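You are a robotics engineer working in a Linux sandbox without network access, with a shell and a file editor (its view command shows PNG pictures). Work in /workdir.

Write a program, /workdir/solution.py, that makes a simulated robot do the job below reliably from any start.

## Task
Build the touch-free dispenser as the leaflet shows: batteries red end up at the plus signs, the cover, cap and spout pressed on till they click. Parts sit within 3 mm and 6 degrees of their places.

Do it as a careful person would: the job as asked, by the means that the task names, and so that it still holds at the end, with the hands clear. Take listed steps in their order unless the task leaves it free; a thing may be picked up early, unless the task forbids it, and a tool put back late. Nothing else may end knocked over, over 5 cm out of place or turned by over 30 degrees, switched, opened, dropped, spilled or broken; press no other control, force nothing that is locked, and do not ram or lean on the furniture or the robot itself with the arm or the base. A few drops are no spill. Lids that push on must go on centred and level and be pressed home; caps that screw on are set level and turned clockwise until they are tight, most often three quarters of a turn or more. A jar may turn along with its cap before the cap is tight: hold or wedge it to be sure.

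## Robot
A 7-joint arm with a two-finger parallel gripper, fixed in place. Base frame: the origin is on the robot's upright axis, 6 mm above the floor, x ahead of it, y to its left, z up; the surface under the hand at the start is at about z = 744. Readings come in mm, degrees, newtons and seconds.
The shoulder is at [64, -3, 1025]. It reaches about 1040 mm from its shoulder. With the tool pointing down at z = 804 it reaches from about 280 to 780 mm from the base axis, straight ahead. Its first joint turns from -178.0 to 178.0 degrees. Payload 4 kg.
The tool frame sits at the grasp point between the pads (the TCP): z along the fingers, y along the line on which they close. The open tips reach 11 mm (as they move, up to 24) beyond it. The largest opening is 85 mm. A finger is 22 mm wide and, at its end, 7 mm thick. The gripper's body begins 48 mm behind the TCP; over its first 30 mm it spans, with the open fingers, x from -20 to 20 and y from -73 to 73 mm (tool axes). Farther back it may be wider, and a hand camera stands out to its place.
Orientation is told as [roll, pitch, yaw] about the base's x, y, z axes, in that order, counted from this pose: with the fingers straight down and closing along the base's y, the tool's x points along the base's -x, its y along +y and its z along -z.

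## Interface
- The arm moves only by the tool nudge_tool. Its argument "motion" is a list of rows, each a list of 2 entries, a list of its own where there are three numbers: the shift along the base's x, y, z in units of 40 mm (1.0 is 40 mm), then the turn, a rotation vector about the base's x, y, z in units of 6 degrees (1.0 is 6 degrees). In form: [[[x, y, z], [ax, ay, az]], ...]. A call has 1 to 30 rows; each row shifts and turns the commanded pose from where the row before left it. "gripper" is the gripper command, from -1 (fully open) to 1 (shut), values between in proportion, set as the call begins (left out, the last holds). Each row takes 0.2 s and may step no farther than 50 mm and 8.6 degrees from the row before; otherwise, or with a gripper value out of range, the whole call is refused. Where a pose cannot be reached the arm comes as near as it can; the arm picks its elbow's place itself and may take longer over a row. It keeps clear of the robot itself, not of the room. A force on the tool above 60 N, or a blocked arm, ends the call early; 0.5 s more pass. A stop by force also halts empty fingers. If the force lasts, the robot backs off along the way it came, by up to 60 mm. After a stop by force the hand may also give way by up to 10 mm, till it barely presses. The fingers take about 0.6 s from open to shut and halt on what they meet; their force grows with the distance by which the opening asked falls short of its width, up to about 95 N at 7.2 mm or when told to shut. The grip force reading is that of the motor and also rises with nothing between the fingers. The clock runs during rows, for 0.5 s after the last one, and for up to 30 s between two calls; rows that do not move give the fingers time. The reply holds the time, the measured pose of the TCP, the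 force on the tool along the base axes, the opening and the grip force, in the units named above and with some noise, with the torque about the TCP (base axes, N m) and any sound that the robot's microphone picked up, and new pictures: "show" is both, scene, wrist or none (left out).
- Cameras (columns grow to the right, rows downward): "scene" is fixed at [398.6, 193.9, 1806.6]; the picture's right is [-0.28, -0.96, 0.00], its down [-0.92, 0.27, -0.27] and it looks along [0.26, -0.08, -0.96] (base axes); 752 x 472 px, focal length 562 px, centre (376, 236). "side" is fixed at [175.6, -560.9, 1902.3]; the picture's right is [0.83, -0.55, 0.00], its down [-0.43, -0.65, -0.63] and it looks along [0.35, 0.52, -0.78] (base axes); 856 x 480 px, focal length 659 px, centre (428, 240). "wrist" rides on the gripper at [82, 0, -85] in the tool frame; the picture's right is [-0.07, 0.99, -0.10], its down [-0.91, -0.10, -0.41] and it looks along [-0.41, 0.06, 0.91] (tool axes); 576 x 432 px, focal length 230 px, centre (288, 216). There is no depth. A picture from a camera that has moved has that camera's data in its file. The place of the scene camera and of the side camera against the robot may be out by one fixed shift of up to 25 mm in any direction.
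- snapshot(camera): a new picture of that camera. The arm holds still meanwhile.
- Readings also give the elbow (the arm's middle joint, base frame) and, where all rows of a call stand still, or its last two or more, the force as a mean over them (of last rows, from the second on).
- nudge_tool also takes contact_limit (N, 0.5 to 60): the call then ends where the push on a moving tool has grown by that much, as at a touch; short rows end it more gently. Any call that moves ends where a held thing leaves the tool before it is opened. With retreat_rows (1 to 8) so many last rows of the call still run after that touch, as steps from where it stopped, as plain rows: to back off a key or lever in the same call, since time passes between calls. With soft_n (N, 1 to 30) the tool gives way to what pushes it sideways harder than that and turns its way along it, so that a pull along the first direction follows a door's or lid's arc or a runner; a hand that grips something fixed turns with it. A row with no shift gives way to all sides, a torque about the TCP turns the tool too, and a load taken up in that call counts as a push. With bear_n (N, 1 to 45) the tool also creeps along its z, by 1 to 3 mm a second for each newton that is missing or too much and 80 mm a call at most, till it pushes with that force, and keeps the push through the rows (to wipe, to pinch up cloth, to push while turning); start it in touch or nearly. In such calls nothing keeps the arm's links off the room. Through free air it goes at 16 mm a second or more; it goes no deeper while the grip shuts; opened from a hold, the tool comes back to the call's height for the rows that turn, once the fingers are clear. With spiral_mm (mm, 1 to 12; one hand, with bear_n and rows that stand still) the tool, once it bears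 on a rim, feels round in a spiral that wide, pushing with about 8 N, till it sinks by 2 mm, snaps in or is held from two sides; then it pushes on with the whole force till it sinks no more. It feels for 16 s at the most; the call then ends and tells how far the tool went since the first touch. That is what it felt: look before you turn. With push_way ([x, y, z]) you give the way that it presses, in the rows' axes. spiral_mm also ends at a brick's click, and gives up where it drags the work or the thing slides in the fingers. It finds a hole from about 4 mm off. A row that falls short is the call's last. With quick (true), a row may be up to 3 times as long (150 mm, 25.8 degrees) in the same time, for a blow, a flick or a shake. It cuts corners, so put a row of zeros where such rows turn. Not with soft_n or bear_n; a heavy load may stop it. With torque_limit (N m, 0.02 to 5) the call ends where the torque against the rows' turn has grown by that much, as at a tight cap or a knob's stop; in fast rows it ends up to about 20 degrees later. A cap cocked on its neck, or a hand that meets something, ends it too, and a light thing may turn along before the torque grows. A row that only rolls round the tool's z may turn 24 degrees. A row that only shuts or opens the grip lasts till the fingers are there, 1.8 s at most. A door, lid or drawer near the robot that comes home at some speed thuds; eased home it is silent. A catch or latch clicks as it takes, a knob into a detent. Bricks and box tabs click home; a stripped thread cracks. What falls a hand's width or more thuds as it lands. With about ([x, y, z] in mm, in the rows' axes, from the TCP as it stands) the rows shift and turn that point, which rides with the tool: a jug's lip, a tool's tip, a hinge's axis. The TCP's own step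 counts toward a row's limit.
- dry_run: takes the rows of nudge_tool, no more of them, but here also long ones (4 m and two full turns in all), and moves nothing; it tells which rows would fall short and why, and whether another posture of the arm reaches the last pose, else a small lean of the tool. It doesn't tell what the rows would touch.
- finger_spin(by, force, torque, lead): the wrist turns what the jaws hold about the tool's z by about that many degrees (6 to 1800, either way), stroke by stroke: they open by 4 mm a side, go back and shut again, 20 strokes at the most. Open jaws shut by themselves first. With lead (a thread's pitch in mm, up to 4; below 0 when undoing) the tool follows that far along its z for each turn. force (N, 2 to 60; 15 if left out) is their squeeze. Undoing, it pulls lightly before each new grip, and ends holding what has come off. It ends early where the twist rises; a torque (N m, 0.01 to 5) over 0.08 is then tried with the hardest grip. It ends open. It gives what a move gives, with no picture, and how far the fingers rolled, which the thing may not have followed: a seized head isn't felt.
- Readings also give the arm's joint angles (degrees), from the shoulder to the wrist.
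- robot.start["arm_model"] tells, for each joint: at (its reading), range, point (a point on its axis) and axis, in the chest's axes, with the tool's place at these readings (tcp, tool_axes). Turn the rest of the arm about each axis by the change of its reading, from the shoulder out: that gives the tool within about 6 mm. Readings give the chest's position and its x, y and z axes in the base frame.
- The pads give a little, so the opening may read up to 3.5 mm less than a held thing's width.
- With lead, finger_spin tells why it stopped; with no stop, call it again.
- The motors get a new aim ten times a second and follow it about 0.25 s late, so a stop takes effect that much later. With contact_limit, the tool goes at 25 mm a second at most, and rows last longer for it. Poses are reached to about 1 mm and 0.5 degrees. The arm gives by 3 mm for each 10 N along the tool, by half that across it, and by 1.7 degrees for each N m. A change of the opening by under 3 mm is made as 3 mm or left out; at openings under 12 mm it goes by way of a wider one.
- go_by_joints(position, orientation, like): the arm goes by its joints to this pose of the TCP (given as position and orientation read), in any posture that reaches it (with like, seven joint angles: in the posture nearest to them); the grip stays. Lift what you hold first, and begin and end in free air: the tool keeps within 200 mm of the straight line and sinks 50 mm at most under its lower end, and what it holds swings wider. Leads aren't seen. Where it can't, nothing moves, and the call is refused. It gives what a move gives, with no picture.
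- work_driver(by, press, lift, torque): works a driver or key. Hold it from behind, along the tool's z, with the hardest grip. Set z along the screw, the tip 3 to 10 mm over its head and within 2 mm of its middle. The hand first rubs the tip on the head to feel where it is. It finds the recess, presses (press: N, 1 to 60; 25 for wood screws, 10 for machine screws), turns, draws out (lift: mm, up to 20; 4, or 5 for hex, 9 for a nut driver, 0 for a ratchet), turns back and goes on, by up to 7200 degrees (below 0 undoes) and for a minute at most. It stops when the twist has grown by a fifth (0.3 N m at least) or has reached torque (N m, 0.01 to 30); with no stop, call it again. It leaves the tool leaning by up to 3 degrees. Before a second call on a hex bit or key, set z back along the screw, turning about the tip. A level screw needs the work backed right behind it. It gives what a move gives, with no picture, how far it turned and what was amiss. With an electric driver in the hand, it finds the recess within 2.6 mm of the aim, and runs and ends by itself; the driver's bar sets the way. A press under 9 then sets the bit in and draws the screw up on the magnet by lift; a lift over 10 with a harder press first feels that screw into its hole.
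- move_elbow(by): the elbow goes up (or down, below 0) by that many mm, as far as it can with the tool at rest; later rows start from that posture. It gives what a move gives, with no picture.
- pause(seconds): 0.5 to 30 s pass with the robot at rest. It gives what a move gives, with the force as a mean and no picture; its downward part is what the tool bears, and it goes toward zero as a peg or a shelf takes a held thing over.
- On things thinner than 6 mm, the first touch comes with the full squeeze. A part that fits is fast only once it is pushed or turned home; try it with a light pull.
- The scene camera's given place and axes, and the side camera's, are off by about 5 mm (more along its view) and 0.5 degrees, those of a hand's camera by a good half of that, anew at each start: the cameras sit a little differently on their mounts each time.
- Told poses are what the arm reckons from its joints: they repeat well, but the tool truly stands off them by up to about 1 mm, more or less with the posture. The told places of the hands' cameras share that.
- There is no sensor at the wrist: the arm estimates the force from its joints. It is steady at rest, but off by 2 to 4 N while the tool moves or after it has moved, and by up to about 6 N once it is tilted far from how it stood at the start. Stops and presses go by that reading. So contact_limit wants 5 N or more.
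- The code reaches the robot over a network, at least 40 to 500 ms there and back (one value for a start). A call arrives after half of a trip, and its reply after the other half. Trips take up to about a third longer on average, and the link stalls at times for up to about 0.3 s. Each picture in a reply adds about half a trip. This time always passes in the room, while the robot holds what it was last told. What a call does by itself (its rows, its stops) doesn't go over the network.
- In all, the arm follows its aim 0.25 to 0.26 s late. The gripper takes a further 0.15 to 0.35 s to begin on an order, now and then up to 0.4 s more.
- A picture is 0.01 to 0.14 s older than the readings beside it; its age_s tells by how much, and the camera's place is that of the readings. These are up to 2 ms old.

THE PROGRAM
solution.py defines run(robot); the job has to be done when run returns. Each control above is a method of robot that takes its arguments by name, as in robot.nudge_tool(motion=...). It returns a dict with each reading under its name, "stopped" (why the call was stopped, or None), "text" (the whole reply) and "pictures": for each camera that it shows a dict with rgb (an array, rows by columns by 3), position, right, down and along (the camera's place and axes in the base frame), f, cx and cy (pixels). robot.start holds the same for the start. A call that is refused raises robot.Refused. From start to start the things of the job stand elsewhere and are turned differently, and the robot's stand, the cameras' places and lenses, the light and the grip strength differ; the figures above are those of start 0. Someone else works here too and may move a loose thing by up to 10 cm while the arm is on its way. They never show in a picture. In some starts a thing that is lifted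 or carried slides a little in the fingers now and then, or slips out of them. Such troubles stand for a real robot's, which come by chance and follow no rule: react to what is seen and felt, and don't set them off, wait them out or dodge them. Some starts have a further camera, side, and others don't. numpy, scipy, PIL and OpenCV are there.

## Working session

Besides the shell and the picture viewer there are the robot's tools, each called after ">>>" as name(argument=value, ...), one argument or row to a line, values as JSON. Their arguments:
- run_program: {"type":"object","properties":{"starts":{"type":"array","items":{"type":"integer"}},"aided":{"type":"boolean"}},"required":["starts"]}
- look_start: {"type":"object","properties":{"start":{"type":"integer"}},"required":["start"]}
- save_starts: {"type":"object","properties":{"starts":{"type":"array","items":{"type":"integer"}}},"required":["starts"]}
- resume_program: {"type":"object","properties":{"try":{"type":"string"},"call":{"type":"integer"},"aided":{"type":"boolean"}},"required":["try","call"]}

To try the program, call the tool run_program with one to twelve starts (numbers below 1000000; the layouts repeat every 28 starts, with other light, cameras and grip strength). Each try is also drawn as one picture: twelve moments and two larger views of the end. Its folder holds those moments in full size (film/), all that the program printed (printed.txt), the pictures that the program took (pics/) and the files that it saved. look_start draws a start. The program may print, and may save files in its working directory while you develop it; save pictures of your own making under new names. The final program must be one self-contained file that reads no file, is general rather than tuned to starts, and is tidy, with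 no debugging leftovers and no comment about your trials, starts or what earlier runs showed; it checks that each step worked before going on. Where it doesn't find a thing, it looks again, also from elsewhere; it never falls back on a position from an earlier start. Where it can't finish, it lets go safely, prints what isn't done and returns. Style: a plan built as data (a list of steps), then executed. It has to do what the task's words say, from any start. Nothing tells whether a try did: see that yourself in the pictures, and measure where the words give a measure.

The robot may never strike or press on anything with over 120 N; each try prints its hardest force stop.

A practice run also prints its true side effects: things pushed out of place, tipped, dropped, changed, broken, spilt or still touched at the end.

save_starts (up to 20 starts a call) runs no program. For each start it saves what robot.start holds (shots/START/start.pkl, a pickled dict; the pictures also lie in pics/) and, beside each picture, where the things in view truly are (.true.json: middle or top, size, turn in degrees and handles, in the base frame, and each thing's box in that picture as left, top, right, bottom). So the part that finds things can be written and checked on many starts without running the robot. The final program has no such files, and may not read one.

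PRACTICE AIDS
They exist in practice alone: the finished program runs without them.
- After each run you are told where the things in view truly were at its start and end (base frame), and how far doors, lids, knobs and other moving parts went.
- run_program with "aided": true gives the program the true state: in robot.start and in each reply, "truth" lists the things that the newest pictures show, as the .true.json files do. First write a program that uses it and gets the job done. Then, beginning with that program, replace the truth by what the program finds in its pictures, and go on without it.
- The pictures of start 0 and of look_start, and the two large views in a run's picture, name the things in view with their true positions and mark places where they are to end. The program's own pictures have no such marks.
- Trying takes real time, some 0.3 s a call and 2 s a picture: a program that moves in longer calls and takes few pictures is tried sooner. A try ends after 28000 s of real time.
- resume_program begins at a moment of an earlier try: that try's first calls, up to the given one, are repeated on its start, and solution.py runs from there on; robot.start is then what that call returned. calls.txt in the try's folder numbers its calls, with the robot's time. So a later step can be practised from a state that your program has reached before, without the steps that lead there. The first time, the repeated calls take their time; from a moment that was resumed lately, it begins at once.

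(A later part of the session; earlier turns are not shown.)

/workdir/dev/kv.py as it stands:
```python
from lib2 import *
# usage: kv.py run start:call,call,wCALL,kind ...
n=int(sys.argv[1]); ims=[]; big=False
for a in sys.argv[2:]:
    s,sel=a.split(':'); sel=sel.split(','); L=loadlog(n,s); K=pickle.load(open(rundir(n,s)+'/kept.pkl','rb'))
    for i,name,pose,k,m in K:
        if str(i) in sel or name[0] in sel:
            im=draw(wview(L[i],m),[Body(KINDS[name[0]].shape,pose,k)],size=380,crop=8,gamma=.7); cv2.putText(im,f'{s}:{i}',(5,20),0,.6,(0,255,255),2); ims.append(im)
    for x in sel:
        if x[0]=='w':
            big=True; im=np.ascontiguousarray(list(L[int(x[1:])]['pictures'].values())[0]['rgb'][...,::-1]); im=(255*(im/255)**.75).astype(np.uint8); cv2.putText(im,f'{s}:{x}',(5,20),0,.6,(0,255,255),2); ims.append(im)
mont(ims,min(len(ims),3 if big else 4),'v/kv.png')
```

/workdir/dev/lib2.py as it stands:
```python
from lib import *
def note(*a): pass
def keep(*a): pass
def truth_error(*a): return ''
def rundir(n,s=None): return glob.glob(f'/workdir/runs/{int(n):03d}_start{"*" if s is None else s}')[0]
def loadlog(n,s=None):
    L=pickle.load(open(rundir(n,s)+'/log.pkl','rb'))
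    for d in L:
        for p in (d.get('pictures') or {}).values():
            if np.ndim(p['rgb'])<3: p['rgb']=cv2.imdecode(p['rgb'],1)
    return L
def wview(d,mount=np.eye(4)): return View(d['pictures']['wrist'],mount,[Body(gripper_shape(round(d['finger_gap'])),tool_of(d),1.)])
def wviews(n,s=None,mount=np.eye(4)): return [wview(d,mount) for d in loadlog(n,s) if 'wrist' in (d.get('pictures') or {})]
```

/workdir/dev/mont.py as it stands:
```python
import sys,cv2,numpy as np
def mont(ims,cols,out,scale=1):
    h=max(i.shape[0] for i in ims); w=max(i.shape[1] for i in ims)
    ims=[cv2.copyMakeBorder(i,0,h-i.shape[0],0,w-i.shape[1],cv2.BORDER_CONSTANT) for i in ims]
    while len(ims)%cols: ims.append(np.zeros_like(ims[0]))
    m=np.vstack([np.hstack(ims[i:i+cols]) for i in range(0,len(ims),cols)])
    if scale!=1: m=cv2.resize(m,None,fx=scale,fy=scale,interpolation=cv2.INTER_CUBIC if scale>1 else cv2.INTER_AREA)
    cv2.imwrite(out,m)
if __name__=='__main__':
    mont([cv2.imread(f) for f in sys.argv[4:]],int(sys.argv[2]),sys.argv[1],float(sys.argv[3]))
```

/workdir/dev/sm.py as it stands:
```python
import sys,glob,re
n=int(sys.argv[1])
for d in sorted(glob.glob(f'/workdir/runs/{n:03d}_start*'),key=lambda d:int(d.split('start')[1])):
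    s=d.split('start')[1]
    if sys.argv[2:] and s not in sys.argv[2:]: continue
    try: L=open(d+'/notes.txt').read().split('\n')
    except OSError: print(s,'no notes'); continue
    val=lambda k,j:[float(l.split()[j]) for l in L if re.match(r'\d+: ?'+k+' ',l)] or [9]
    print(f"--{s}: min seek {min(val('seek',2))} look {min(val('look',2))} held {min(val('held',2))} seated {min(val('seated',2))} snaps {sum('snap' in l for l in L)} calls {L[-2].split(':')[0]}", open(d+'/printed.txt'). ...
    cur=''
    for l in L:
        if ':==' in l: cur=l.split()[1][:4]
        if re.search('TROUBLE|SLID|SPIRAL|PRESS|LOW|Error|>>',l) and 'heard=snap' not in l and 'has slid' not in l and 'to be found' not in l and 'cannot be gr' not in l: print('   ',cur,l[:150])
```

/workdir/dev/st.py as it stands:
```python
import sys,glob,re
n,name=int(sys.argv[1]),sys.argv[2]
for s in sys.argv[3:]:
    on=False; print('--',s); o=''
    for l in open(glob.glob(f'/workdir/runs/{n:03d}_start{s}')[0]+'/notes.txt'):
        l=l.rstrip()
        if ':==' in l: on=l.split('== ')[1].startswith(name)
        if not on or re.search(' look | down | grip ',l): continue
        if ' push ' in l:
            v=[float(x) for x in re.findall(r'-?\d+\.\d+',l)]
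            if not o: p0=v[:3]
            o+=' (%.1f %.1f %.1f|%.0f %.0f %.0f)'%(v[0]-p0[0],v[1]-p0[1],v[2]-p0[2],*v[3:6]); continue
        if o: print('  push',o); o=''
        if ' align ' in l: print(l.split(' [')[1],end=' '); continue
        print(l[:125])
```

```bash
cd /workdir && cat runs/016_start1/notes.txt | cut -c1-170 | head -150
```

```text
13:calib [0.95 1.93 1.79] [661.45 -86.24 751.21] 1.04 [0.96 0.94 0.96 0.92 0.99] [752.00]
13:signs [0.57 0.00 0.56 0.00]
19:seek tank 0.82 T[-1.0,-0.7,0.8] y-0 t0
19:seek spout 0.83 T[0.6,-0.8,0.9] y1 t3
19:seek pump 0.90 T[0.3,-0.6,0.8] y-0 t0
19:seek cap 0.95 T[0.1,-0.7,0.5] t0
19:seek strainer 0.91 T[1.3,-1.4,0.0] t0
19:seek grille 0.97 T[-0.0,-0.5,1.0] y0 t0
19:seek cover 0.79 T[0.7,-0.8,-0.2] y-0 t0
19:seek battery 0.97 T[0.7,-1.5,0.7] t0
19:seek battery 0.95 T[0.4,-0.6,0.4] t0
19:seek battery 0.88 T[-0.4,-2.2,0.4] t180
19:seek battery 0.83 T[-0.1,-1.6,0.2] t180
19:== battery 1 battery 4.24 True lean 0.21 w 14.45 t 57.10
22: look 0.94 [0.11 -0.79 -0.01] T[0.3,0.1,0.4] t0
25: look 0.93 [0.07 0.05 -0.01] T[0.2,0.1,0.4] t0
26: down [-0.24 0.14 0.39] False
27: grip -0.15 19.50 [0.10 1.59 0.11]
28: grip -0.15 27.10 [-0.14 1.64 -0.04]
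31: held 0.92 1.02 [0.19 -0.04 0.10] [-0.22 0.14 0.00] T[0.2,0.1,0.1] t0 14.30
32: align [-0.10 -0.36] [-0.06 0.13 -0.04]
33: align [-0.10 -0.06] [-0.06 0.13 -0.04]
34: in -0.19 of 41.59 True [-0.60 1.30 1.10] 0
37: seated 0.95 [0.03 0.02 0.03] T[0.4,-0.2,-0.1] t0
37:== battery 2 battery 4.25 True lean 0.53 w 14.45 t 109.30
40: look 0.78 [-0.12 -0.69 -0.00] T[0.0,-0.9,0.2] t180
43: look 0.85 [-0.39 -0.12 0.00] T[0.4,-0.8,0.2] t180
44: down [-0.68 -0.17 -0.77] False
45: grip -0.15 18.90 [1.00 0.04 -0.26]
46: grip -0.15 27.60 [1.04 0.02 -0.30]
49: held 0.82 0.92 [-0.28 0.12 -0.07] [-0.23 -0.11 0.01] T[-0.3,-0.3,-0.3] t179 14.30
50: align [0.85 0.72] [0.07 -0.13 -0.03]
51: align [-0.46 -0.41] [0.04 -0.04 -0.03]
52: align [-0.49 -0.30] [0.14 -0.01 -0.03]
53: align [0.51 0.80] [0.14 -0.01 -0.03]
55: in 0.26 of 41.59 False [-1.80 0.50 5.40] 0
58: seated 0.90 [-0.31 0.03 -0.50] T[-0.3,-0.6,-0.1] t180
58:== battery 3 battery 4.24 True lean 0.24 w 14.45 t 151.50
61: look 0.96 [0.63 -0.64 -0.01] T[0.1,-0.8,0.7] t0
64: look 0.95 [0.04 -0.41 -0.02] T[0.1,-0.4,0.7] t0
65: down [0.40 0.50 -0.54] False
66: grip -0.15 20.30 [0.86 -0.36 -0.19]
67: grip -0.15 26.20 [0.83 -0.38 -0.22]
70: held 0.77 0.87 [-0.41 -0.07 -0.18] [-0.32 -0.01 0.00] T[-0.5,-0.9,0.7] t1 14.30
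71: align [0.26 -0.10] [0.34 0.19 0.24]
72: in -0.63 of 41.59 False [-1.10 0.20 5.50] 0
75: seated 0.92 [-0.02 0.05 -0.45] T[-0.2,-0.7,-0.1] t0
75:== battery 4 battery 4.26 True lean 1.03 w 14.45 t 187.40
78: look 0.80 [0.13 -0.80 -0.00] T[-0.6,-1.4,0.4] t180
78:LOW pump 0.46 T[0.3,-0.6,0.8] y-0 t0
81: look 0.88 [-0.11 -0.38 0.00] T[-0.5,-1.0,0.4] t180
82: down [-0.23 -0.16 -0.78] False
83: grip -0.15 19.40 [0.29 0.01 0.60]
84: grip -0.15 27.00 [0.29 0.03 0.61]
87: SLID 0.77 0.88 [-2.46 -0.02 2.23] [-0.94 -0.10 -0.02] T[0.7,-1.7,1.9] t178 14.30
87:TROUBLE the battery has slid in the fingers
87:== battery 4 battery 0.02 True lean 0.22 w 14.45 t 215.50
89: held 0.88 0.98 [-0.10 -0.11 -0.02] [-0.01 0.01 0.01] T[0.3,-2.5,2.2] t178 14.30
90: align [-1.04 0.55] [0.07 0.23 -0.22]
91: align [0.26 -0.65] [0.07 0.23 -0.22]
92: align [0.29 -0.67] [-0.03 0.20 -0.22]
93: align [-0.74 0.65] [0.07 0.23 -0.22]
95: in -1.96 of 41.59 False [-0.90 2.10 3.40] 0
98: seated 0.96 [-0.24 -0.18 -0.22] T[-0.0,-1.0,-0.1] t180
98:== cover cover 1.13 True lean 3.82 w 23.81 t 233.80
102: look 0.85 [-0.20 0.17 0.01] T[0.9,-1.0,-0.2] y-0 t0
105: look 0.94 [-0.26 -0.82 -0.01] T[1.1,-0.2,-0.2] y-0 t0
106: down [-0.13 0.14 0.18] False
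107: grip 0.69 18.30 [0.37 1.03 0.29]
108: grip 0.69 34.90 [0.38 1.06 0.26]
112: held 0.76 0.86 [-0.28 -0.25 -0.19] [-0.05 -0.20 0.02] T[-0.5,-0.2,0.2] y-0 t4 24.50
113: align [0.36 0.30] [-0.19 -0.13 -0.22]
114: align [0.25 -0.66] [-0.10 -0.10 -0.22]
115: align [0.26 0.60] [-0.19 -0.13 -0.22]
116: align [-0.89 0.28] [-0.23 0.38 -0.22]
118: in 1.16 of 11.44 False [-0.40 0.10 5.40] 0
119:  push [715.00 -72.40 840.90] [-1.90 0.50 8.40] 0
120:  push [715.00 -72.40 840.90] [-3.50 0.80 12.40] 0
121:  push [715.10 -72.40 840.80] [-5.20 0.90 16.50] 0
122:  push [715.10 -72.30 840.70] [-5.00 -0.20 20.10] 0
123:  push [715.20 -72.30 840.70] [-6.40 0.00 23.50] 0
124:  push [715.10 -72.30 840.70] [-5.20 0.00 25.90] 0
125:  push [715.00 -72.30 840.50] [-5.20 0.00 29.30] 0
126:   >> heard=snap
126:  push [714.40 -72.30 839.30] [-7.00 1.20 32.30] 1
130: seated 0.92 [0.02 -0.03 0.57] T[-0.9,-0.4,-0.0] y-0 t0
130:== pump pump 0.40 True lean 0.65 w 32.96 t 294.20
134: look 0.89 [-0.03 -0.30 -0.02] T[0.3,-0.3,0.8] y-0 t0
137: look 0.89 [-0.20 -0.22 -0.00] T[0.5,-0.1,0.8] y-0 t0
138: down [-0.46 -0.60 0.29] False
139: grip 0.24 17.00 [0.72 0.56 -0.41]
140: grip 0.24 34.50 [0.81 0.62 -0.35]
143: SLID 0.65 0.77 [2.42 -0.20 -2.02] [-0.33 -1.97 -0.55] T[-1.9,-0.7,-2.0] y-1 t0 33.20
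143:TROUBLE the pump has slid in the fingers
143:== pump pump 0.74 True lean 0.22 w 32.96 t 325.20
145: held 0.74 0.84 [0.12 -0.22 0.04] [-0.18 0.15 -0.02] T[-1.5,-1.0,-2.0] y-1 t2 33.20
146: align [0.07 -0.01] [0.10 0.06 0.06]
147: in 29.96 of 37.43 True [2.00 0.50 -1.70] 1
148:  push [613.30 -100.00 866.40] [2.70 0.90 2.30] 1
149:  push [613.30 -100.00 866.40] [1.00 1.10 7.00] 1
150:  push [613.40 -100.10 864.00] [-0.40 1.80 9.00] 1
151:  push [613.50 -100.00 860.50] [0.20 0.70 9.40] 1
152:  push [613.50 -100.00 858.20] [-0.40 1.70 9.40] 1
153:  push [613.40 -100.00 854.50] [-0.60 1.90 9.80] 1
154:  push [613.40 -99.90 852.80] [-0.20 0.80 10.10] 1
155:  push [613.60 -99.60 850.60] [-0.20 1.60 10.10] 1
156:  push [613.50 -99.90 847.80] [1.30 0.80 11.20] 1
157:  push [613.80 -99.70 844.40] [2.30 0.70 12.30] 1
158:  push [613.90 -100.00 842.60] [1.90 0.20 13.30] 1
159:  push [614.10 -99.80 839.00] [0.20 0.60 11.40] 1
160:  push [614.20 -99.90 838.90] [-1.70 0.70 16.30] 1
161:  push [614.10 -100.00 838.80] [-1.60 -0.10 20.40] 1
162:  push [614.40 -99.90 838.50] [-2.70 0.20 24.60] 1
163:  push [614.90 -99.90 837.90] [-1.50 0.40 26.50] 1
164:  push [614.90 -99.90 837.70] [-3.80 0.70 31.50] 1
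165:  push [614.90 -100.00 836.30] [-3.10 1.40 33.30] 1
169: seated 0.82 [-0.10 -0.23 -0.09] T[0.9,-0.9,1.0] y0 t1
173:spot [459.28 18.18 751.21] 100.43 93.29
173:== grille grille 1.56 False lean 0.62 w 54.07 t 377.20
176: look 0.99 [0.07 0.25 -0.06] T[-0.1,-0.7,1.0] y0 t0
179: look 0.90 [-0.07 -0.18 -0.17] T[-0.0,-0.5,1.2] y1 t0
180: down [0.99 0.12 -0.71] False
181: grip -0.17 17.10 [0.23 0.73 0.94]
182: grip -0.17 25.90 [0.19 0.75 0.91]
186: SLID 0.43 0.97 [-0.48 -0.19 3.71] [-0.08 0.01 0.23] T[-0.8,0.6,0.2] y0 t0 53.90
186:TROUBLE the grille has slid in the fingers
188: held 0.99 1.09 [-0.17 -0.09 -0.11] [0.01 -0.04 0.01] T[-0.5,-0.9,-0.4] y1 t0 53.90
190: held 0.80 0.90 [0.27 -0.25 0.36] [-0.02 -0.20 -0.03] T[0.7,-0.5,0.5] y0 t0 53.90
190:spot [459.28 18.18 751.21] 100.43 93.29
190:== grille grille 0.65 False lean 0.22 w 54.07 t 421.60
192: SLID 0.60 0.74 [-4.06 0.35 -1.20] [-0.21 1.44 -0.49] T[1.0,4.1,-1.1] y-0 t0 53.90
192:TROUBLE the grille has slid in the fingers
195: SLID 0.74 0.96 [3.80 -0.10 1.17] [0.17 -1.14 0.50] T[0.2,-0.6,-0.1] y0 t0 53.90
197: held 0.80 0.90 [0.10 -0.03 0.07] [0.02 -0.32 -0.04] T[0.6,-0.4,0.4] y0 t1 53.90
197:spot [459.28 18.18 751.21] 100.43 93.29
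197:== grille grille 0.63 False lean 0.14 w 54.07 t 446.50
199: SLID 0.60 0.75 [-4.04 0.20 -0.65] [-0.24 1.33 -0.34] T[1.4,4.1,-0.5] y-0 t0 53.90
199:TROUBLE the grille has slid in the fingers
202: SLID 0.46 0.96 [3.95 -0.13 0.72] [0.32 -1.13 0.42] T[0.2,-0.2,0.2] y0 t0 53.90
204: held 0.81 0.91 [0.00 -0.00 0.14] [-0.05 -0.20 -0.13] T[-0.1,-0.5,1.0] y0 t0 53.90
204:spot [459.28 18.18 751.21] 100.43 93.29
204:== grille grille 0.63 False lean 0.14 w 54.07 t 471.40
206: SLID 0.36 0.73 [-1.93 0.32 3.07] [-0.65 4.23 -0.45] T[0.1,1.5,-2.3] y-0 t2 53.90
206:TROUBLE the grille has slid in the fingers
209: SLID 0.72 0.96 [2.39 -0.46 3.42] [0.85 -2.70 0.72] T[-0.1,-0.7,0.9] y0 t2 53.90
211: held 0.81 0.91 [-0.20 -0.10 0.16] [0.01 0.01 -0.10] T[0.3,-0.3,1.3] y0 t2 53.90
211:spot [403.28 -113.82 751.21] 100.50 106.88
211:== grille grille 0.64 False lean 0.10 w 54.07 t 496.40
212:   >> heard=thud
212:TROUBLE the arm was stopped on its way
```

```bash
cd /workdir && export OMP_NUM_THREADS=1 PYTHONPATH=dev; cat dev/lib.py | head -40; python - <<'E'
import pickle
L=pickle.load(open('runs/016_start8/log.pkl','rb'))
last={}
for i,d in enumerate(L):
    for t in d.get('truth') or []:
        if 'batt' in t['name'] or 'tank' in t['name'] or 'base' in t['name']:
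            key=t['name']; v=(tuple(round(x/3) for x in t['centre']),t['tilt']//3)
            if i in (len(L)-1,) or i%60==0: print(i,t['name'],t['centre'],t['tilt'],t['yaw'])
print([ (t['name'],t['centre'],t['tilt']) for t in [d for d in L if d.get('truth')][-1]['truth']])
E
python dev/sm.py 16 8 13 2
```

```text
import glob,sys,os,pickle,json,time
sys.path.insert(0,'/workdir/dev')
for _f in sorted(glob.glob('/workdir/src/*.py')): exec(compile(open(_f).read(),_f,'exec'))
from mont import mont
np.set_printoptions(precision=2,suppress=True,linewidth=170)
def tool_of(d):
    T=shift(*d['position']); T[:3,:3]=Rotation.from_euler('xyz',d['orientation'],degrees=True).as_matrix(); return T@DOWN
def rundir(n): return glob.glob(f'/workdir/runs/{int(n):03d}_*')[0]
def loadlog(n): return pickle.load(open(rundir(n)+'/log.pkl','rb'))
def wviews(n,mount=np.eye(4)):
    out=[]
    for d in loadlog(n):
        if 'position' in d: last=d
        if 'wrist' in (d.get('pictures') or {}): out.append(View(d['pictures']['wrist'],mount,tool_of(last),last['finger_gap']))
    return out
def draw(view,bodies,others=(),size=400,crop=True,gamma=1):
    tr=[view.trace(b,others) for b in bodies]; px=np.vstack([t.pixels for t in tr]+[np.zeros((0,2))])
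    H,W=view.rgb.shape[:2]
    if crop and len(px): c=(px.max(0)+px.min(0))/2; h=(px.max(0)-px.min(0)).max()/2+(8 if crop is True else crop); k=size/2/h; o=c-h; sz=(size,size)
    else: k=size/H; o=np.zeros(2); sz=(int(W*k),size)
    im=cv2.warpAffine((255*(view.rgb[...,::-1]/255.)**gamma).astype(np.uint8),np.array([[k,0,-k*o[0]],[0,k,-k*o[1]]]),sz,flags=cv2.INTER_CUBIC)
    for t in tr:
        off,cl=view.edge_offsets(t,1.5)
        for p,a,b in zip(t.pixels,off,cl): cv2.circle(im,tuple(int(x*16) for x in (p-o)*k),14,(0,255,0) if abs(a)<.9 and b>.5 else (255,0,255),-1,cv2.LINE_AA,4)
    return im
def fit_shape(f,g,b,vs,sp,O=(),reaches=(3,2,2,1.5,1.5),gs=None):
    from scipy.spatial import cKDTree
    g=np.array(g,float)+.013; g0=g.copy(); gs=np.array([1 if abs(v)>3.5 else .15 for v in g]) if gs is None else np.array(gs)
    for reach in reaches:
        b=b._replace(shape=f(*g)); E=b.shape.edges[:,:3]; tree=cKDTree(E); D=[]
        for e in np.eye(len(g)):
            for h in (1e-3,-1e-3):
                E2=f(*(g+e*h)).edges[:,:3]
                if len(E2)==len(E): D.append((E2-E)/h); break
            else: D.append(0*E)
        A=[];r=[];w=[]
        for v in vs:
            t=v.trace(b,O); off,cl=v.edge_offsets(t,reach); ix=tree.query(t.points)[1]
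            m=lambda pose,P:((v.pixels(moved(pose,P*b.scale))-t.pixels)*t.normals).sum(1)/.01
            A.append(np.stack([m(nudged(b.pose,e*sp*.01),t.points) for e in np.eye(6)]+[m(b.pose,t.points+d[ix]*q*.01) for d,q in zip(D,gs)],1)); r.append(off); w.append(t.weights*cl)
0 dispenser base [44.0, -546.0, 781.0] 0 162.0
0 battery [292.0, -534.0, 781.0] 180 -15.0
0 battery [271.0, -570.0, 781.0] 180 -91.0
0 battery [238.0, -585.0, 781.0] 0 154.0
0 battery [206.0, -599.0, 781.0] 0 -166.0
0 soap tank [351.0, -696.0, 806.0] 0 -44.0
0 tank strainer [146.0, -631.0, 775.0] 0 -120.0
0 battery cover [288.0, -633.0, 762.0] 0 44.0
0 tank cap [167.0, -690.0, 768.0] 0 86.0
60 dispenser base [44.0, -546.0, 781.0] 0 162.0
60 battery [24.0, -636.0, 796.0] 180 -34.0
60 battery [271.0, -570.0, 781.0] 180 -91.0
60 battery [42.0, -641.0, 796.0] 0 -60.0
60 battery [206.0, -599.0, 781.0] 0 -166.0
60 soap tank [351.0, -697.0, 806.0] 0 -44.0
60 tank strainer [146.0, -631.0, 775.0] 0 -120.0
60 battery cover [288.0, -633.0, 762.0] 0 44.0
60 tank cap [167.0, -690.0, 768.0] 0 86.0
120 dispenser base [44.0, -546.0, 781.0] 0 162.0
120 battery [24.0, -636.0, 796.0] 180 -34.0
120 battery [220.0, -413.0, 777.0] 180 176.0
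120 battery [42.0, -641.0, 796.0] 0 -60.0
120 battery [6.0, -630.0, 796.0] 0 -49.0
120 soap tank [351.0, -697.0, 806.0] 0 -44.0
120 tank strainer [146.0, -631.0, 775.0] 0 -120.0
120 battery cover [288.0, -633.0, 762.0] 0 44.0
120 tank cap [167.0, -690.0, 768.0] 0 86.0
180 dispenser base [44.0, -546.0, 781.0] 0 161.0
180 battery [23.0, -636.0, 796.0] 180 -34.0
180 battery [19.0, -598.0, 806.0] 59 -128.0
180 battery [41.0, -642.0, 796.0] 0 -60.0
180 battery [6.0, -631.0, 796.0] 1 -51.0
180 soap tank [351.0, -697.0, 806.0] 0 -44.0
180 tank strainer [146.0, -631.0, 775.0] 0 -120.0
180 battery cover [17.0, -634.0, 842.0] 2 162.0
180 tank cap [167.0, -690.0, 768.0] 0 86.0
240 dispenser base [44.0, -546.0, 781.0] 0 162.0
240 battery [23.0, -636.0, 796.0] 180 -34.0
240 battery [26.0, -593.0, 793.0] 90 -99.0
240 battery [41.0, -642.0, 796.0] 0 -60.0
240 battery [6.0, -631.0, 796.0] 1 -51.0
240 soap tank [351.0, -697.0, 806.0] 0 -44.0
240 tank strainer [146.0, -631.0, 775.0] 0 -120.0
240 battery cover [15.0, -633.0, 819.0] 0 162.0
240 tank cap [207.0, -726.0, 768.0] 0 86.0
300 dispenser base [44.0, -546.0, 781.0] 0 162.0
300 battery [23.0, -636.0, 796.0] 180 -34.0
300 battery [26.0, -593.0, 793.0] 90 -99.0
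300 battery [41.0, -642.0, 796.0] 0 -60.0
300 battery [6.0, -631.0, 796.0] 1 -51.0
300 soap tank [351.0, -697.0, 806.0] 0 -44.0
300 tank strainer [146.0, -631.0, 775.0] 0 -120.0
300 battery cover [15.0, -634.0, 819.0] 0 162.0
300 tank cap [207.0, -726.0, 768.0] 0 86.0
360 dispenser base [44.0, -546.0, 781.0] 0 162.0
360 battery [23.0, -636.0, 796.0] 180 -34.0
360 battery [26.0, -596.0, 793.0] 90 -99.0
360 battery [41.0, -642.0, 796.0] 0 -60.0
360 battery [6.0, -631.0, 796.0] 1 -51.0
360 soap tank [31.0, -581.0, 850.0] 6 -18.0
360 tank strainer [32.0, -586.0, 925.0] 2 44.0
360 battery cover [15.0, -634.0, 819.0] 0 162.0
360 tank cap [207.0, -726.0, 768.0] 0 86.0
420 dispenser base [44.0, -546.0, 781.0] 0 162.0
420 battery [23.0, -636.0, 796.0] 180 -34.0
420 battery [26.0, -603.0, 793.0] 90 -105.0
420 battery [41.0, -642.0, 796.0] 0 -60.0
420 battery [6.0, -631.0, 796.0] 1 -51.0
420 soap tank [31.0, -581.0, 850.0] 6 -18.0
420 tank strainer [30.0, -586.0, 925.0] 0 49.0
420 battery cover [15.0, -634.0, 819.0] 0 162.0
420 tank cap [207.0, -726.0, 768.0] 0 86.0
439 dispenser base [44.0, -546.0, 781.0] 0 162.0
439 battery [23.0, -636.0, 796.0] 180 -34.0
439 battery [26.0, -604.0, 793.0] 90 -106.0
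439 battery [41.0, -642.0, 796.0] 0 -60.0
439 battery [6.0, -631.0, 796.0] 1 -51.0
439 soap tank [32.0, -580.0, 850.0] 7 -18.0
439 tank strainer [177.0, -370.0, 771.0] 0 94.0
439 battery cover [15.0, -634.0, 819.0] 0 162.0
439 tank cap [207.0, -726.0, 768.0] 0 86.0
[('dispenser base', [44.0, -546.0, 781.0], 0), ('battery', [23.0, -636.0, 796.0], 180), ('battery', [26.0, -604.0, 793.0], 90), ('battery', [41.0, -642.0, 796.0], 0), ('battery', [6.0, -631.0, 796.0], 1), ('drip grille', [67.0, -477.0, 765.0], 0), ('pump cartridge', [48.0, -533.0, 812.0], 1), ('soap tank', [32.0, -580.0, 850.0], 7), ('tank strainer', [177.0, -370.0, 771.0], 0), ('battery cover', [15.0, -634.0, 819.0], 0), ('tank cap', [207.0, -726.0, 768.0], 0), ('dispenser spout', [213.0, -768.0, 790.0], 4), ('dispenser parts tray', [263.0, -672.0, 764.0], 0)]
--2: min seek 0.1 look 0.77 held 0.76 seated 0.2 snaps 1 calls 347 Not done: pump, grille, tank, strainer, cap, spout
    cove 106: SLID 0.75 0.96 [0.21 -0.23 -1.45] [0.33 -0.21 -0.38] T[-0.2,0.8,-2.3] y-0 t0 22.40
    pump 127: SLID 0.70 0.93 [2.03 -0.02 0.66] [-0.06 -2.14 0.36] T[-0.5,1.3,-3.4] y1 t1 31.20
    pump 136: SPIRAL 30.32 None [-2.13 -0.71 7.50] [-2.12 0.29]
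    pump 163:TROUBLE the pump is not in its place
--8: min seek 0.85 look 0.59 held 0.62 seated 0.4 snaps 1 calls 439 Not done: strainer, cap, spout
    batt 104: SLID 0.70 0.84 [-1.41 -0.13 1.65] [0.40 13.28 0.04] T[-3.3,0.6,1.0] t180 14.70
    batt 106: SLID 0.65 0.86 [2.29 -0.15 -1.34] [-0.42 -12.86 -0.02] T[-0.6,-0.4,0.0] t179 14.70
    batt 126: SLID 0.73 0.88 [-4.67 0.09 4.35] [-0.03 11.34 -0.05] T[-0.3,0.0,4.1] t179 14.70
    batt 129: SLID 0.68 0.85 [-0.11 -0.25 2.80] [0.71 -8.32 0.13] T[-5.7,0.2,5.2] t169 14.70
    pump 235: PRESS 0.33
    gril 257:LOW cap 0.04 T[40.2,-35.6,0.1] t0
    gril 257:TROUBLE something is not where it was
    stra 354: SPIRAL 45.15 None [0.49 -0.43 7.89] [0.33 1.31]
    stra 355:TROUBLE the strainer does not go in
    stra 364: SPIRAL 45.02 None [0.58 -0.36 7.92] [-0.28 1.25]
    stra 365:TROUBLE the strainer does not go in
    stra 373: SPIRAL 44.63 None [0.38 0.11 7.86] [-0.44 1.11]
    stra 374:TROUBLE the strainer does not go in
    stra 381: SPIRAL 44.66 None [0.37 -0.03 7.93] [-0.80 1.88]
    stra 382:TROUBLE the strainer does not go in
    stra 391: SPIRAL 45.02 None [0.79 -0.07 8.11] [-1.45 0.48]
    stra 392:TROUBLE the strainer does not go in
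    stra 401: SPIRAL 44.75 None [0.37 -0.19 7.99] [-0.41 0.76]
    stra 402:TROUBLE the strainer does not go in
    stra 409: SPIRAL 45.26 None [0.62 0.13 7.99] [-1.73 0.53]
    stra 410:TROUBLE the strainer does not go in
    stra 418: SPIRAL 45.26 None [0.31 -0.27 8.02] [-1.63 0.97]
    stra 419:TROUBLE the strainer does not go in
    stra 426: SPIRAL 44.66 None [0.54 0.11 8.02] [-1.06 1.91]
    stra 427:TROUBLE the strainer does not go in
--13: min seek 0.26 look 0.78 held 0.67 seated 0.33 snaps 3 calls 354 The dispenser is built.
    batt 37: SLID 0.68 0.84 [0.14 0.05 -2.10] [-0.04 8.83 0.02] T[-1.0,-3.7,-1.6] t1 13.20
    batt 39: SLID 0.63 0.95 [0.88 -0.02 -0.03] [-0.16 -8.10 0.01] T[-0.9,0.3,-1.1] t1 13.20
    batt 80:LOW pump 0.34 T[0.3,0.3,0.5] y0 t0
    batt 80:LOW cap 0.56 T[0.5,0.5,-0.3] t0
    batt 80:LOW battery 0.47 T[1.3,-1.6,3.9] t180
    batt 80:TROUBLE something is not where it was
    batt 99: SLID 0.57 0.81 [-2.13 -0.05 0.78] [-0.21 2.33 0.05] T[-0.1,1.4,0.6] t179 13.70
    batt 123: SLID 0.70 0.93 [-0.39 0.19 -0.10] [-1.37 1.31 0.02] T[0.1,-0.4,-0.4] t2 13.20
    batt 141: SLID 0.74 0.86 [-1.73 0.15 1.17] [-1.30 1.55 0.02] T[-1.1,-3.3,4.8] t178 13.70
    cove 171:LOW pump 0.32 T[0.5,0.5,0.9] y0 t0
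    cove 171:LOW cap 0.53 T[0.5,0.5,-0.3] t0
    cove 171:TROUBLE something is not where it was
```

```bash
cd /workdir && export OMP_NUM_THREADS=1 PYTHONPATH=dev; python dev/st.py 16 pump 2 21; python - <<'E'
import pickle
L=pickle.load(open('runs/016_start2/log.pkl','rb'))
for i,d in enumerate(L[120:166],120):
    if d.get('pictures'): print(i,[(t['centre'],t['tilt']) for t in d['truth'] if 'pump' in t['name']], d['gripper_force'])
E
python dev/kv.py 16 2:pump
```

```text
-- 2
114:== pump pump 0.43 True lean 0.46 w 31.52 t 252.30
127: SLID 0.70 0.93 [2.03 -0.02 0.66] [-0.06 -2.14 0.36] T[-0.5,1.3,-3.4] y1 t1 31.20
127:TROUBLE the pump has slid in the fingers
127:== pump pump 0.74 True lean 0.28 w 31.52 t 280.40
129: held 0.90 1.00 [-0.24 0.14 -0.07] [0.06 0.00 0.09] T[-1.1,1.2,-2.8] y1 t1 31.20
-0.59 -0.50] 0.13 -0.58] 0.51 0.60] 0.51 0.60] 135: in 33.52 of 35.79 True [-0.10 1.20 0.30] 1
136: SPIRAL 30.32 None [-2.13 -0.71 7.50] [-2.12 0.29]
  push  (0.0 0.0 0.0|4 -2 10) (0.0 0.0 0.0|1 -1 14) (0.1 0.2 -0.1|-1 -1 18) (0.3 0.2 -1.5|-2 -1 21) (0.3 0.1 -2.6|-3 -1 23) (0.3 0.2 -2.7|-5 -1 28) (0.4 0.3 -3.5|-5 0 31) (0.2 0.6 -6.3|-5 0 31) (0.0 0.4 -8.9|-5 0 32) (0.2 0.2 -11.9|-5 -0 32) (0.1 0.1 -14.4|-4 -0 31) (0.2 0.3 -17.9|-4 0 32) (0.2 0.1 -20.6|-4 0 32) (0.2 -0.2 -23.3|-4 0 32) (0.9 -0.2 -26.3|-4 -0 32) (1.0 -0.1 -29.6|-3 -1 32) (0.9 -0.1 -32.4|-3 -2 32)
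157: seated 0.67 [-0.04 -0.77 30.22] T[-2.7,2.1,24.1] y0 t6
163: seated 0.20 [0.10 -0.13 -2.85] T[-2.7,2.1,24.1] y0 t6
163:TROUBLE the pump is not in its place
171:seek pump 0.11 T[77.4,-339.8,42.2] y-65 t6
178:seek pump 0.41 T[31.2,-24.6,9.1] y3 t6
184:seek pump 0.30 T[18.7,-23.1,8.2] y-91 t6
190:seek pump 0.21 T[-3.5,-66.0,-11.3] y-120 t6
190:TROUBLE no pump is to be found
197:seek pump 0.10 T[77.7,-339.9,42.3] y-63 t6
204:seek pump 0.47 T[2.2,-3.5,-10.2] y-8 t6
210:seek pump 0.31 T[4.8,4.3,9.2] y-1 t6
216:seek pump 0.20 T[-3.2,-68.7,-11.4] y171 t6
216:TROUBLE no pump is to be found
223:seek pump 0.10 T[81.4,-338.4,42.2] y114 t6
230:seek pump 0.36 T[31.1,-24.8,9.3] y3 t6
236:seek pump 0.33 T[3.9,2.8,9.2] y2 t6
242:seek pump 0.27 T[-3.2,-62.3,-11.4] y-121 t6
242:TROUBLE no pump is to be found
249:seek pump 0.10 T[77.5,-340.0,42.3] y-66 t6
256:seek pump 0.39 T[31.4,-24.7,9.4] y3 t6
262:seek pump 0.33 T[3.6,2.4,9.8] y2 t6
268:seek pump 0.20 T[-3.8,-66.0,-11.4] y65 t6
268:TROUBLE no pump is to be found
275:seek pump 0.14 T[-161.6,-438.9,41.6] y107 t6
282:seek pump 0.33 T[0.9,-0.1,-11.4] y93 t6
288:seek pump 0.30 T[6.9,2.8,8.7] y-174 t6
294:seek pump 0.19 T[92.5,-326.0,66.5] y-76 t6
294:TROUBLE no pump is to be found
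301:seek pump 0.10 T[77.8,-340.5,42.3] y-68 t6
308:seek pump 0.41 T[31.2,-24.2,9.3] y2 t6
314:seek pump 0.28 T[8.2,9.1,8.6] y-91 t6
320:seek pump 0.20 T[-2.0,-59.8,-11.5] y54 t6
320:TROUBLE no pump is to be found
327:seek pump 0.11 T[82.4,-338.7,42.3] y119 t6
334:seek pump 0.37 T[-0.0,-0.6,-9.1] y2 t6
340:seek pump 0.32 T[9.3,-0.8,8.5] y-175 t6
346:seek pump 0.19 T[92.6,-326.1,66.6] y-94 t6
346:TROUBLE no pump is to be found
347:cpu 857.85
-- 21
149:== pump pump 0.38 True lean 0.29 w 33.60 t 322.00
161: SLID 0.56 0.77 [2.73 -0.14 1.39] [0.54 -1.76 -0.26] T[-1.4,-0.5,-3.1] y-0 t0 33.60
161:TROUBLE the pump has slid in the fingers
161:== pump pump 0.04 True lean 0.30 w 33.60 t 350.30
163: held 0.77 0.87 [0.26 -0.24 0.18] [0.03 -0.15 -0.02] T[-1.2,-1.4,-2.9] y-0 t2 33.60
0.01 -0.51] 0.01 -0.31] 0.61 0.39] 0.01 -0.41] 169: in 37.13 of 38.16 True [-1.90 -0.70 0.20] 1
170: SPIRAL 34.93 None [-1.90 0.99 7.73] [1.46 0.10]
  push  (0.0 0.0 0.0|-6 3 10) (0.0 0.0 0.0|-8 3 14) (-0.1 0.1 -0.1|-8 2 18) (-0.3 0.1 -0.1|-8 3 22) (-0.5 0.1 -0.3|-8 2 26) (-0.7 0.3 -3.2|-7 2 25) (-0.8 0.2 -3.4|-8 3 30) (-1.1 0.2 -3.5|-8 2 34)
182: seated 0.83 [0.17 -0.07 30.25] T[-0.2,-1.2,28.7] y-0 t2
188: seated 0.92 [-0.27 0.21 29.04] T[-0.2,-1.2,28.7] y-0 t2
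192: PRESS 28.51
  push  (0.0 0.0 0.0|-1 0 5) (0.0 0.0 -0.1|-2 0 9) (0.0 0.0 -0.1|-4 1 13) (0.4 -0.1 -0.2|-3 0 17) (1.3 0.4 -0.5|-3 1 21) (2.0 0.4 -0.7|-3 0 24) (2.4 0.2 -1.1|-2 1 28) (3.2 0.4 -1.2|-1 1 30) (3.5 0.5 -1.3|-2 1 33) (5.7 0.4 -2.2|0 1 36) (6.1 -0.2 -5.9|1 -0 34) (6.6 0.3 -8.3|2 0 34) (6.2 0.2 -9.9|0 0 38) (5.4 0.2 -12.4|-1 0 38) (5.4 0.3 -12.6|-4 1 42) (4.4 0.8 -17.1|-4 1 40) (4.5 0.8 -18.2|-4 0 42) (3.5 0.6 -25.3|-3 -0 38) (3.4 0.6 -28.1|-3 1 38) (3.3 0.6 -28.6|-4 1 41) (3.3 0.6 -28.6|-6 1 45) (3.2 0.6 -28.6|-4 1 49) (3.2 0.6 -28.7|-6 1 53)
218: seated 0.80 [0.12 0.02 0.64] T[0.8,-1.2,0.7] y-0 t2
120 [([645.0, 247.0, 787.0], 0)] 0.0
127 [([666.0, -10.0, 849.0], 1)] 47.0
129 [([664.0, -9.0, 851.0], 1)] 47.1
157 [([662.0, -7.0, 830.0], 6)] 0.3
159 [([662.0, -7.0, 830.0], 6)] 0.0
161 [([662.0, -7.0, 830.0], 6)] 0.0
163 [([662.0, -7.0, 830.0], 6)] 0.0Traceback (most recent call last):
  File "/workdir/dev/kv.py", line 1, in <module>
    from lib2 import *
  File "/workdir/dev/lib2.py", line 1, in <module>
    from lib import *
  File "/workdir/dev/lib.py", line 3, in <module>
    for _f in sorted(glob.glob('/workdir/src/*.py')): exec(compile(open(_f).read(),_f,'exec'))
                                                      ~~~~^^^^^^^^^^^^^^^^^^^^^^^^^^^^^^^^^^^^
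  File "/workdir/src/10_geometry.py", line 12, in <module>
    import cv2
ModuleNotFoundError: No module named 'cv2'
```

View /workdir/v/kv.png

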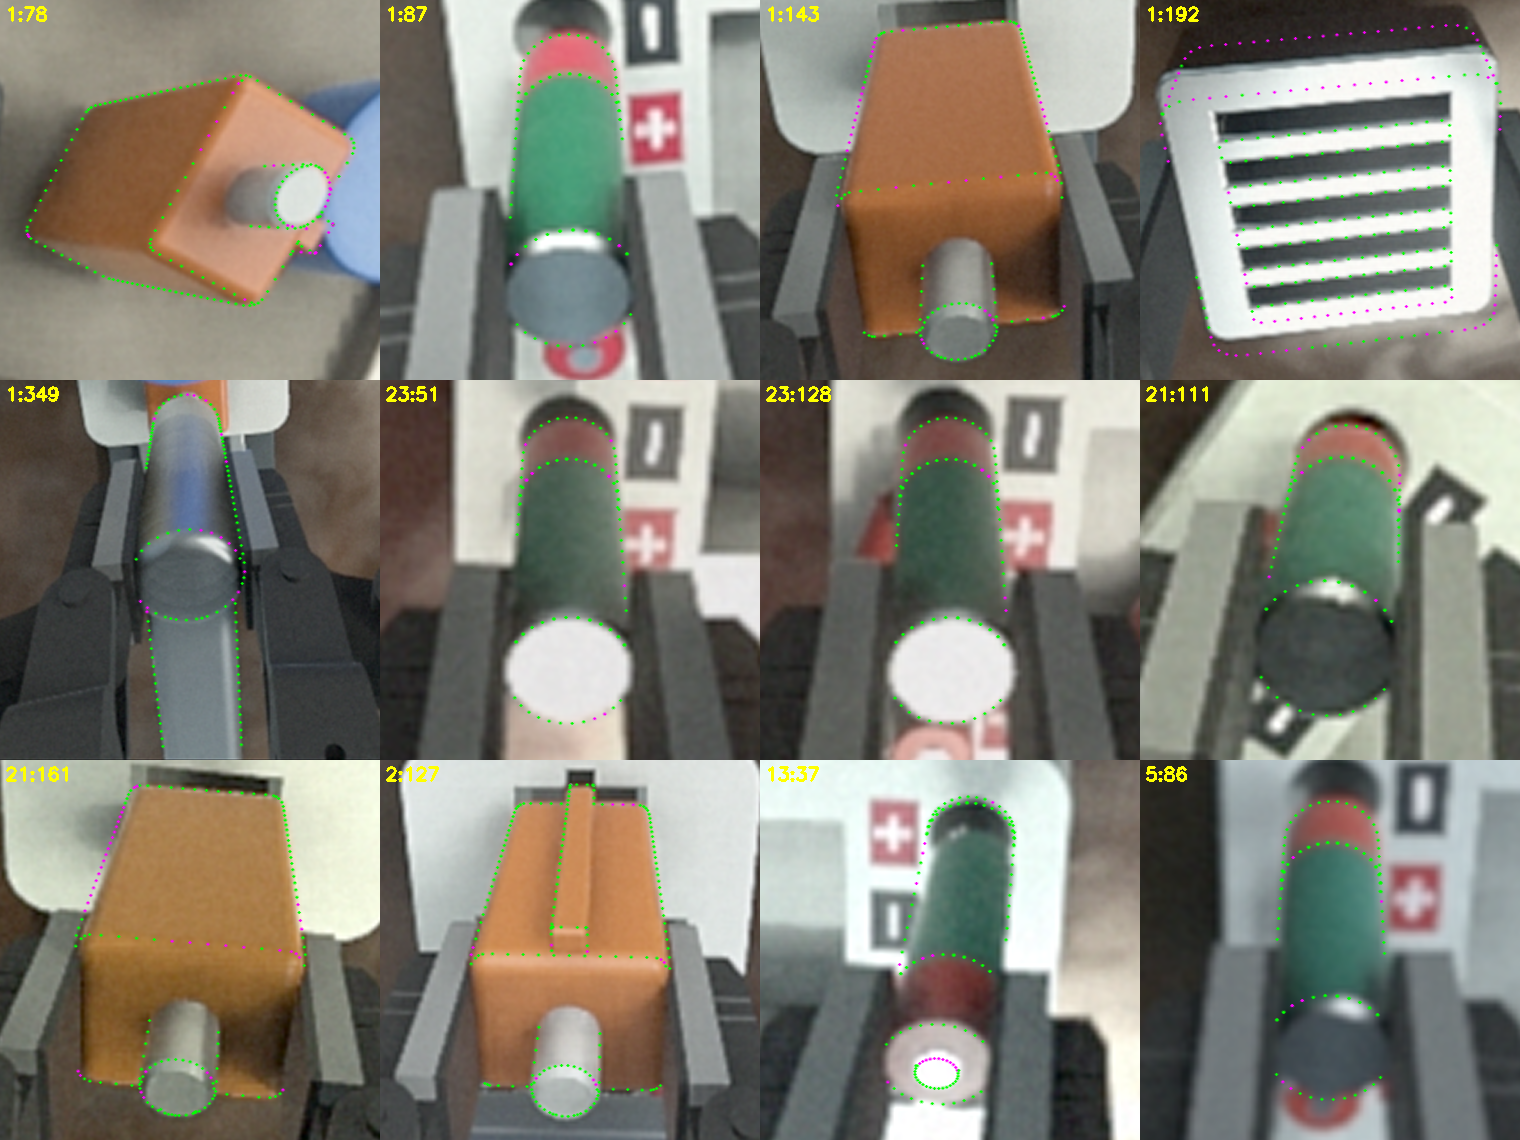

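```bash
cd /workdir && echo $PYTHONPATH && export OMP_NUM_THREADS=1; python dev/kv.py 16 2:pump && ls -la v/kv.png
```

```text
-rw-r--r-- 1 agent agent 682997 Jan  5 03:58 v/kv.png
```

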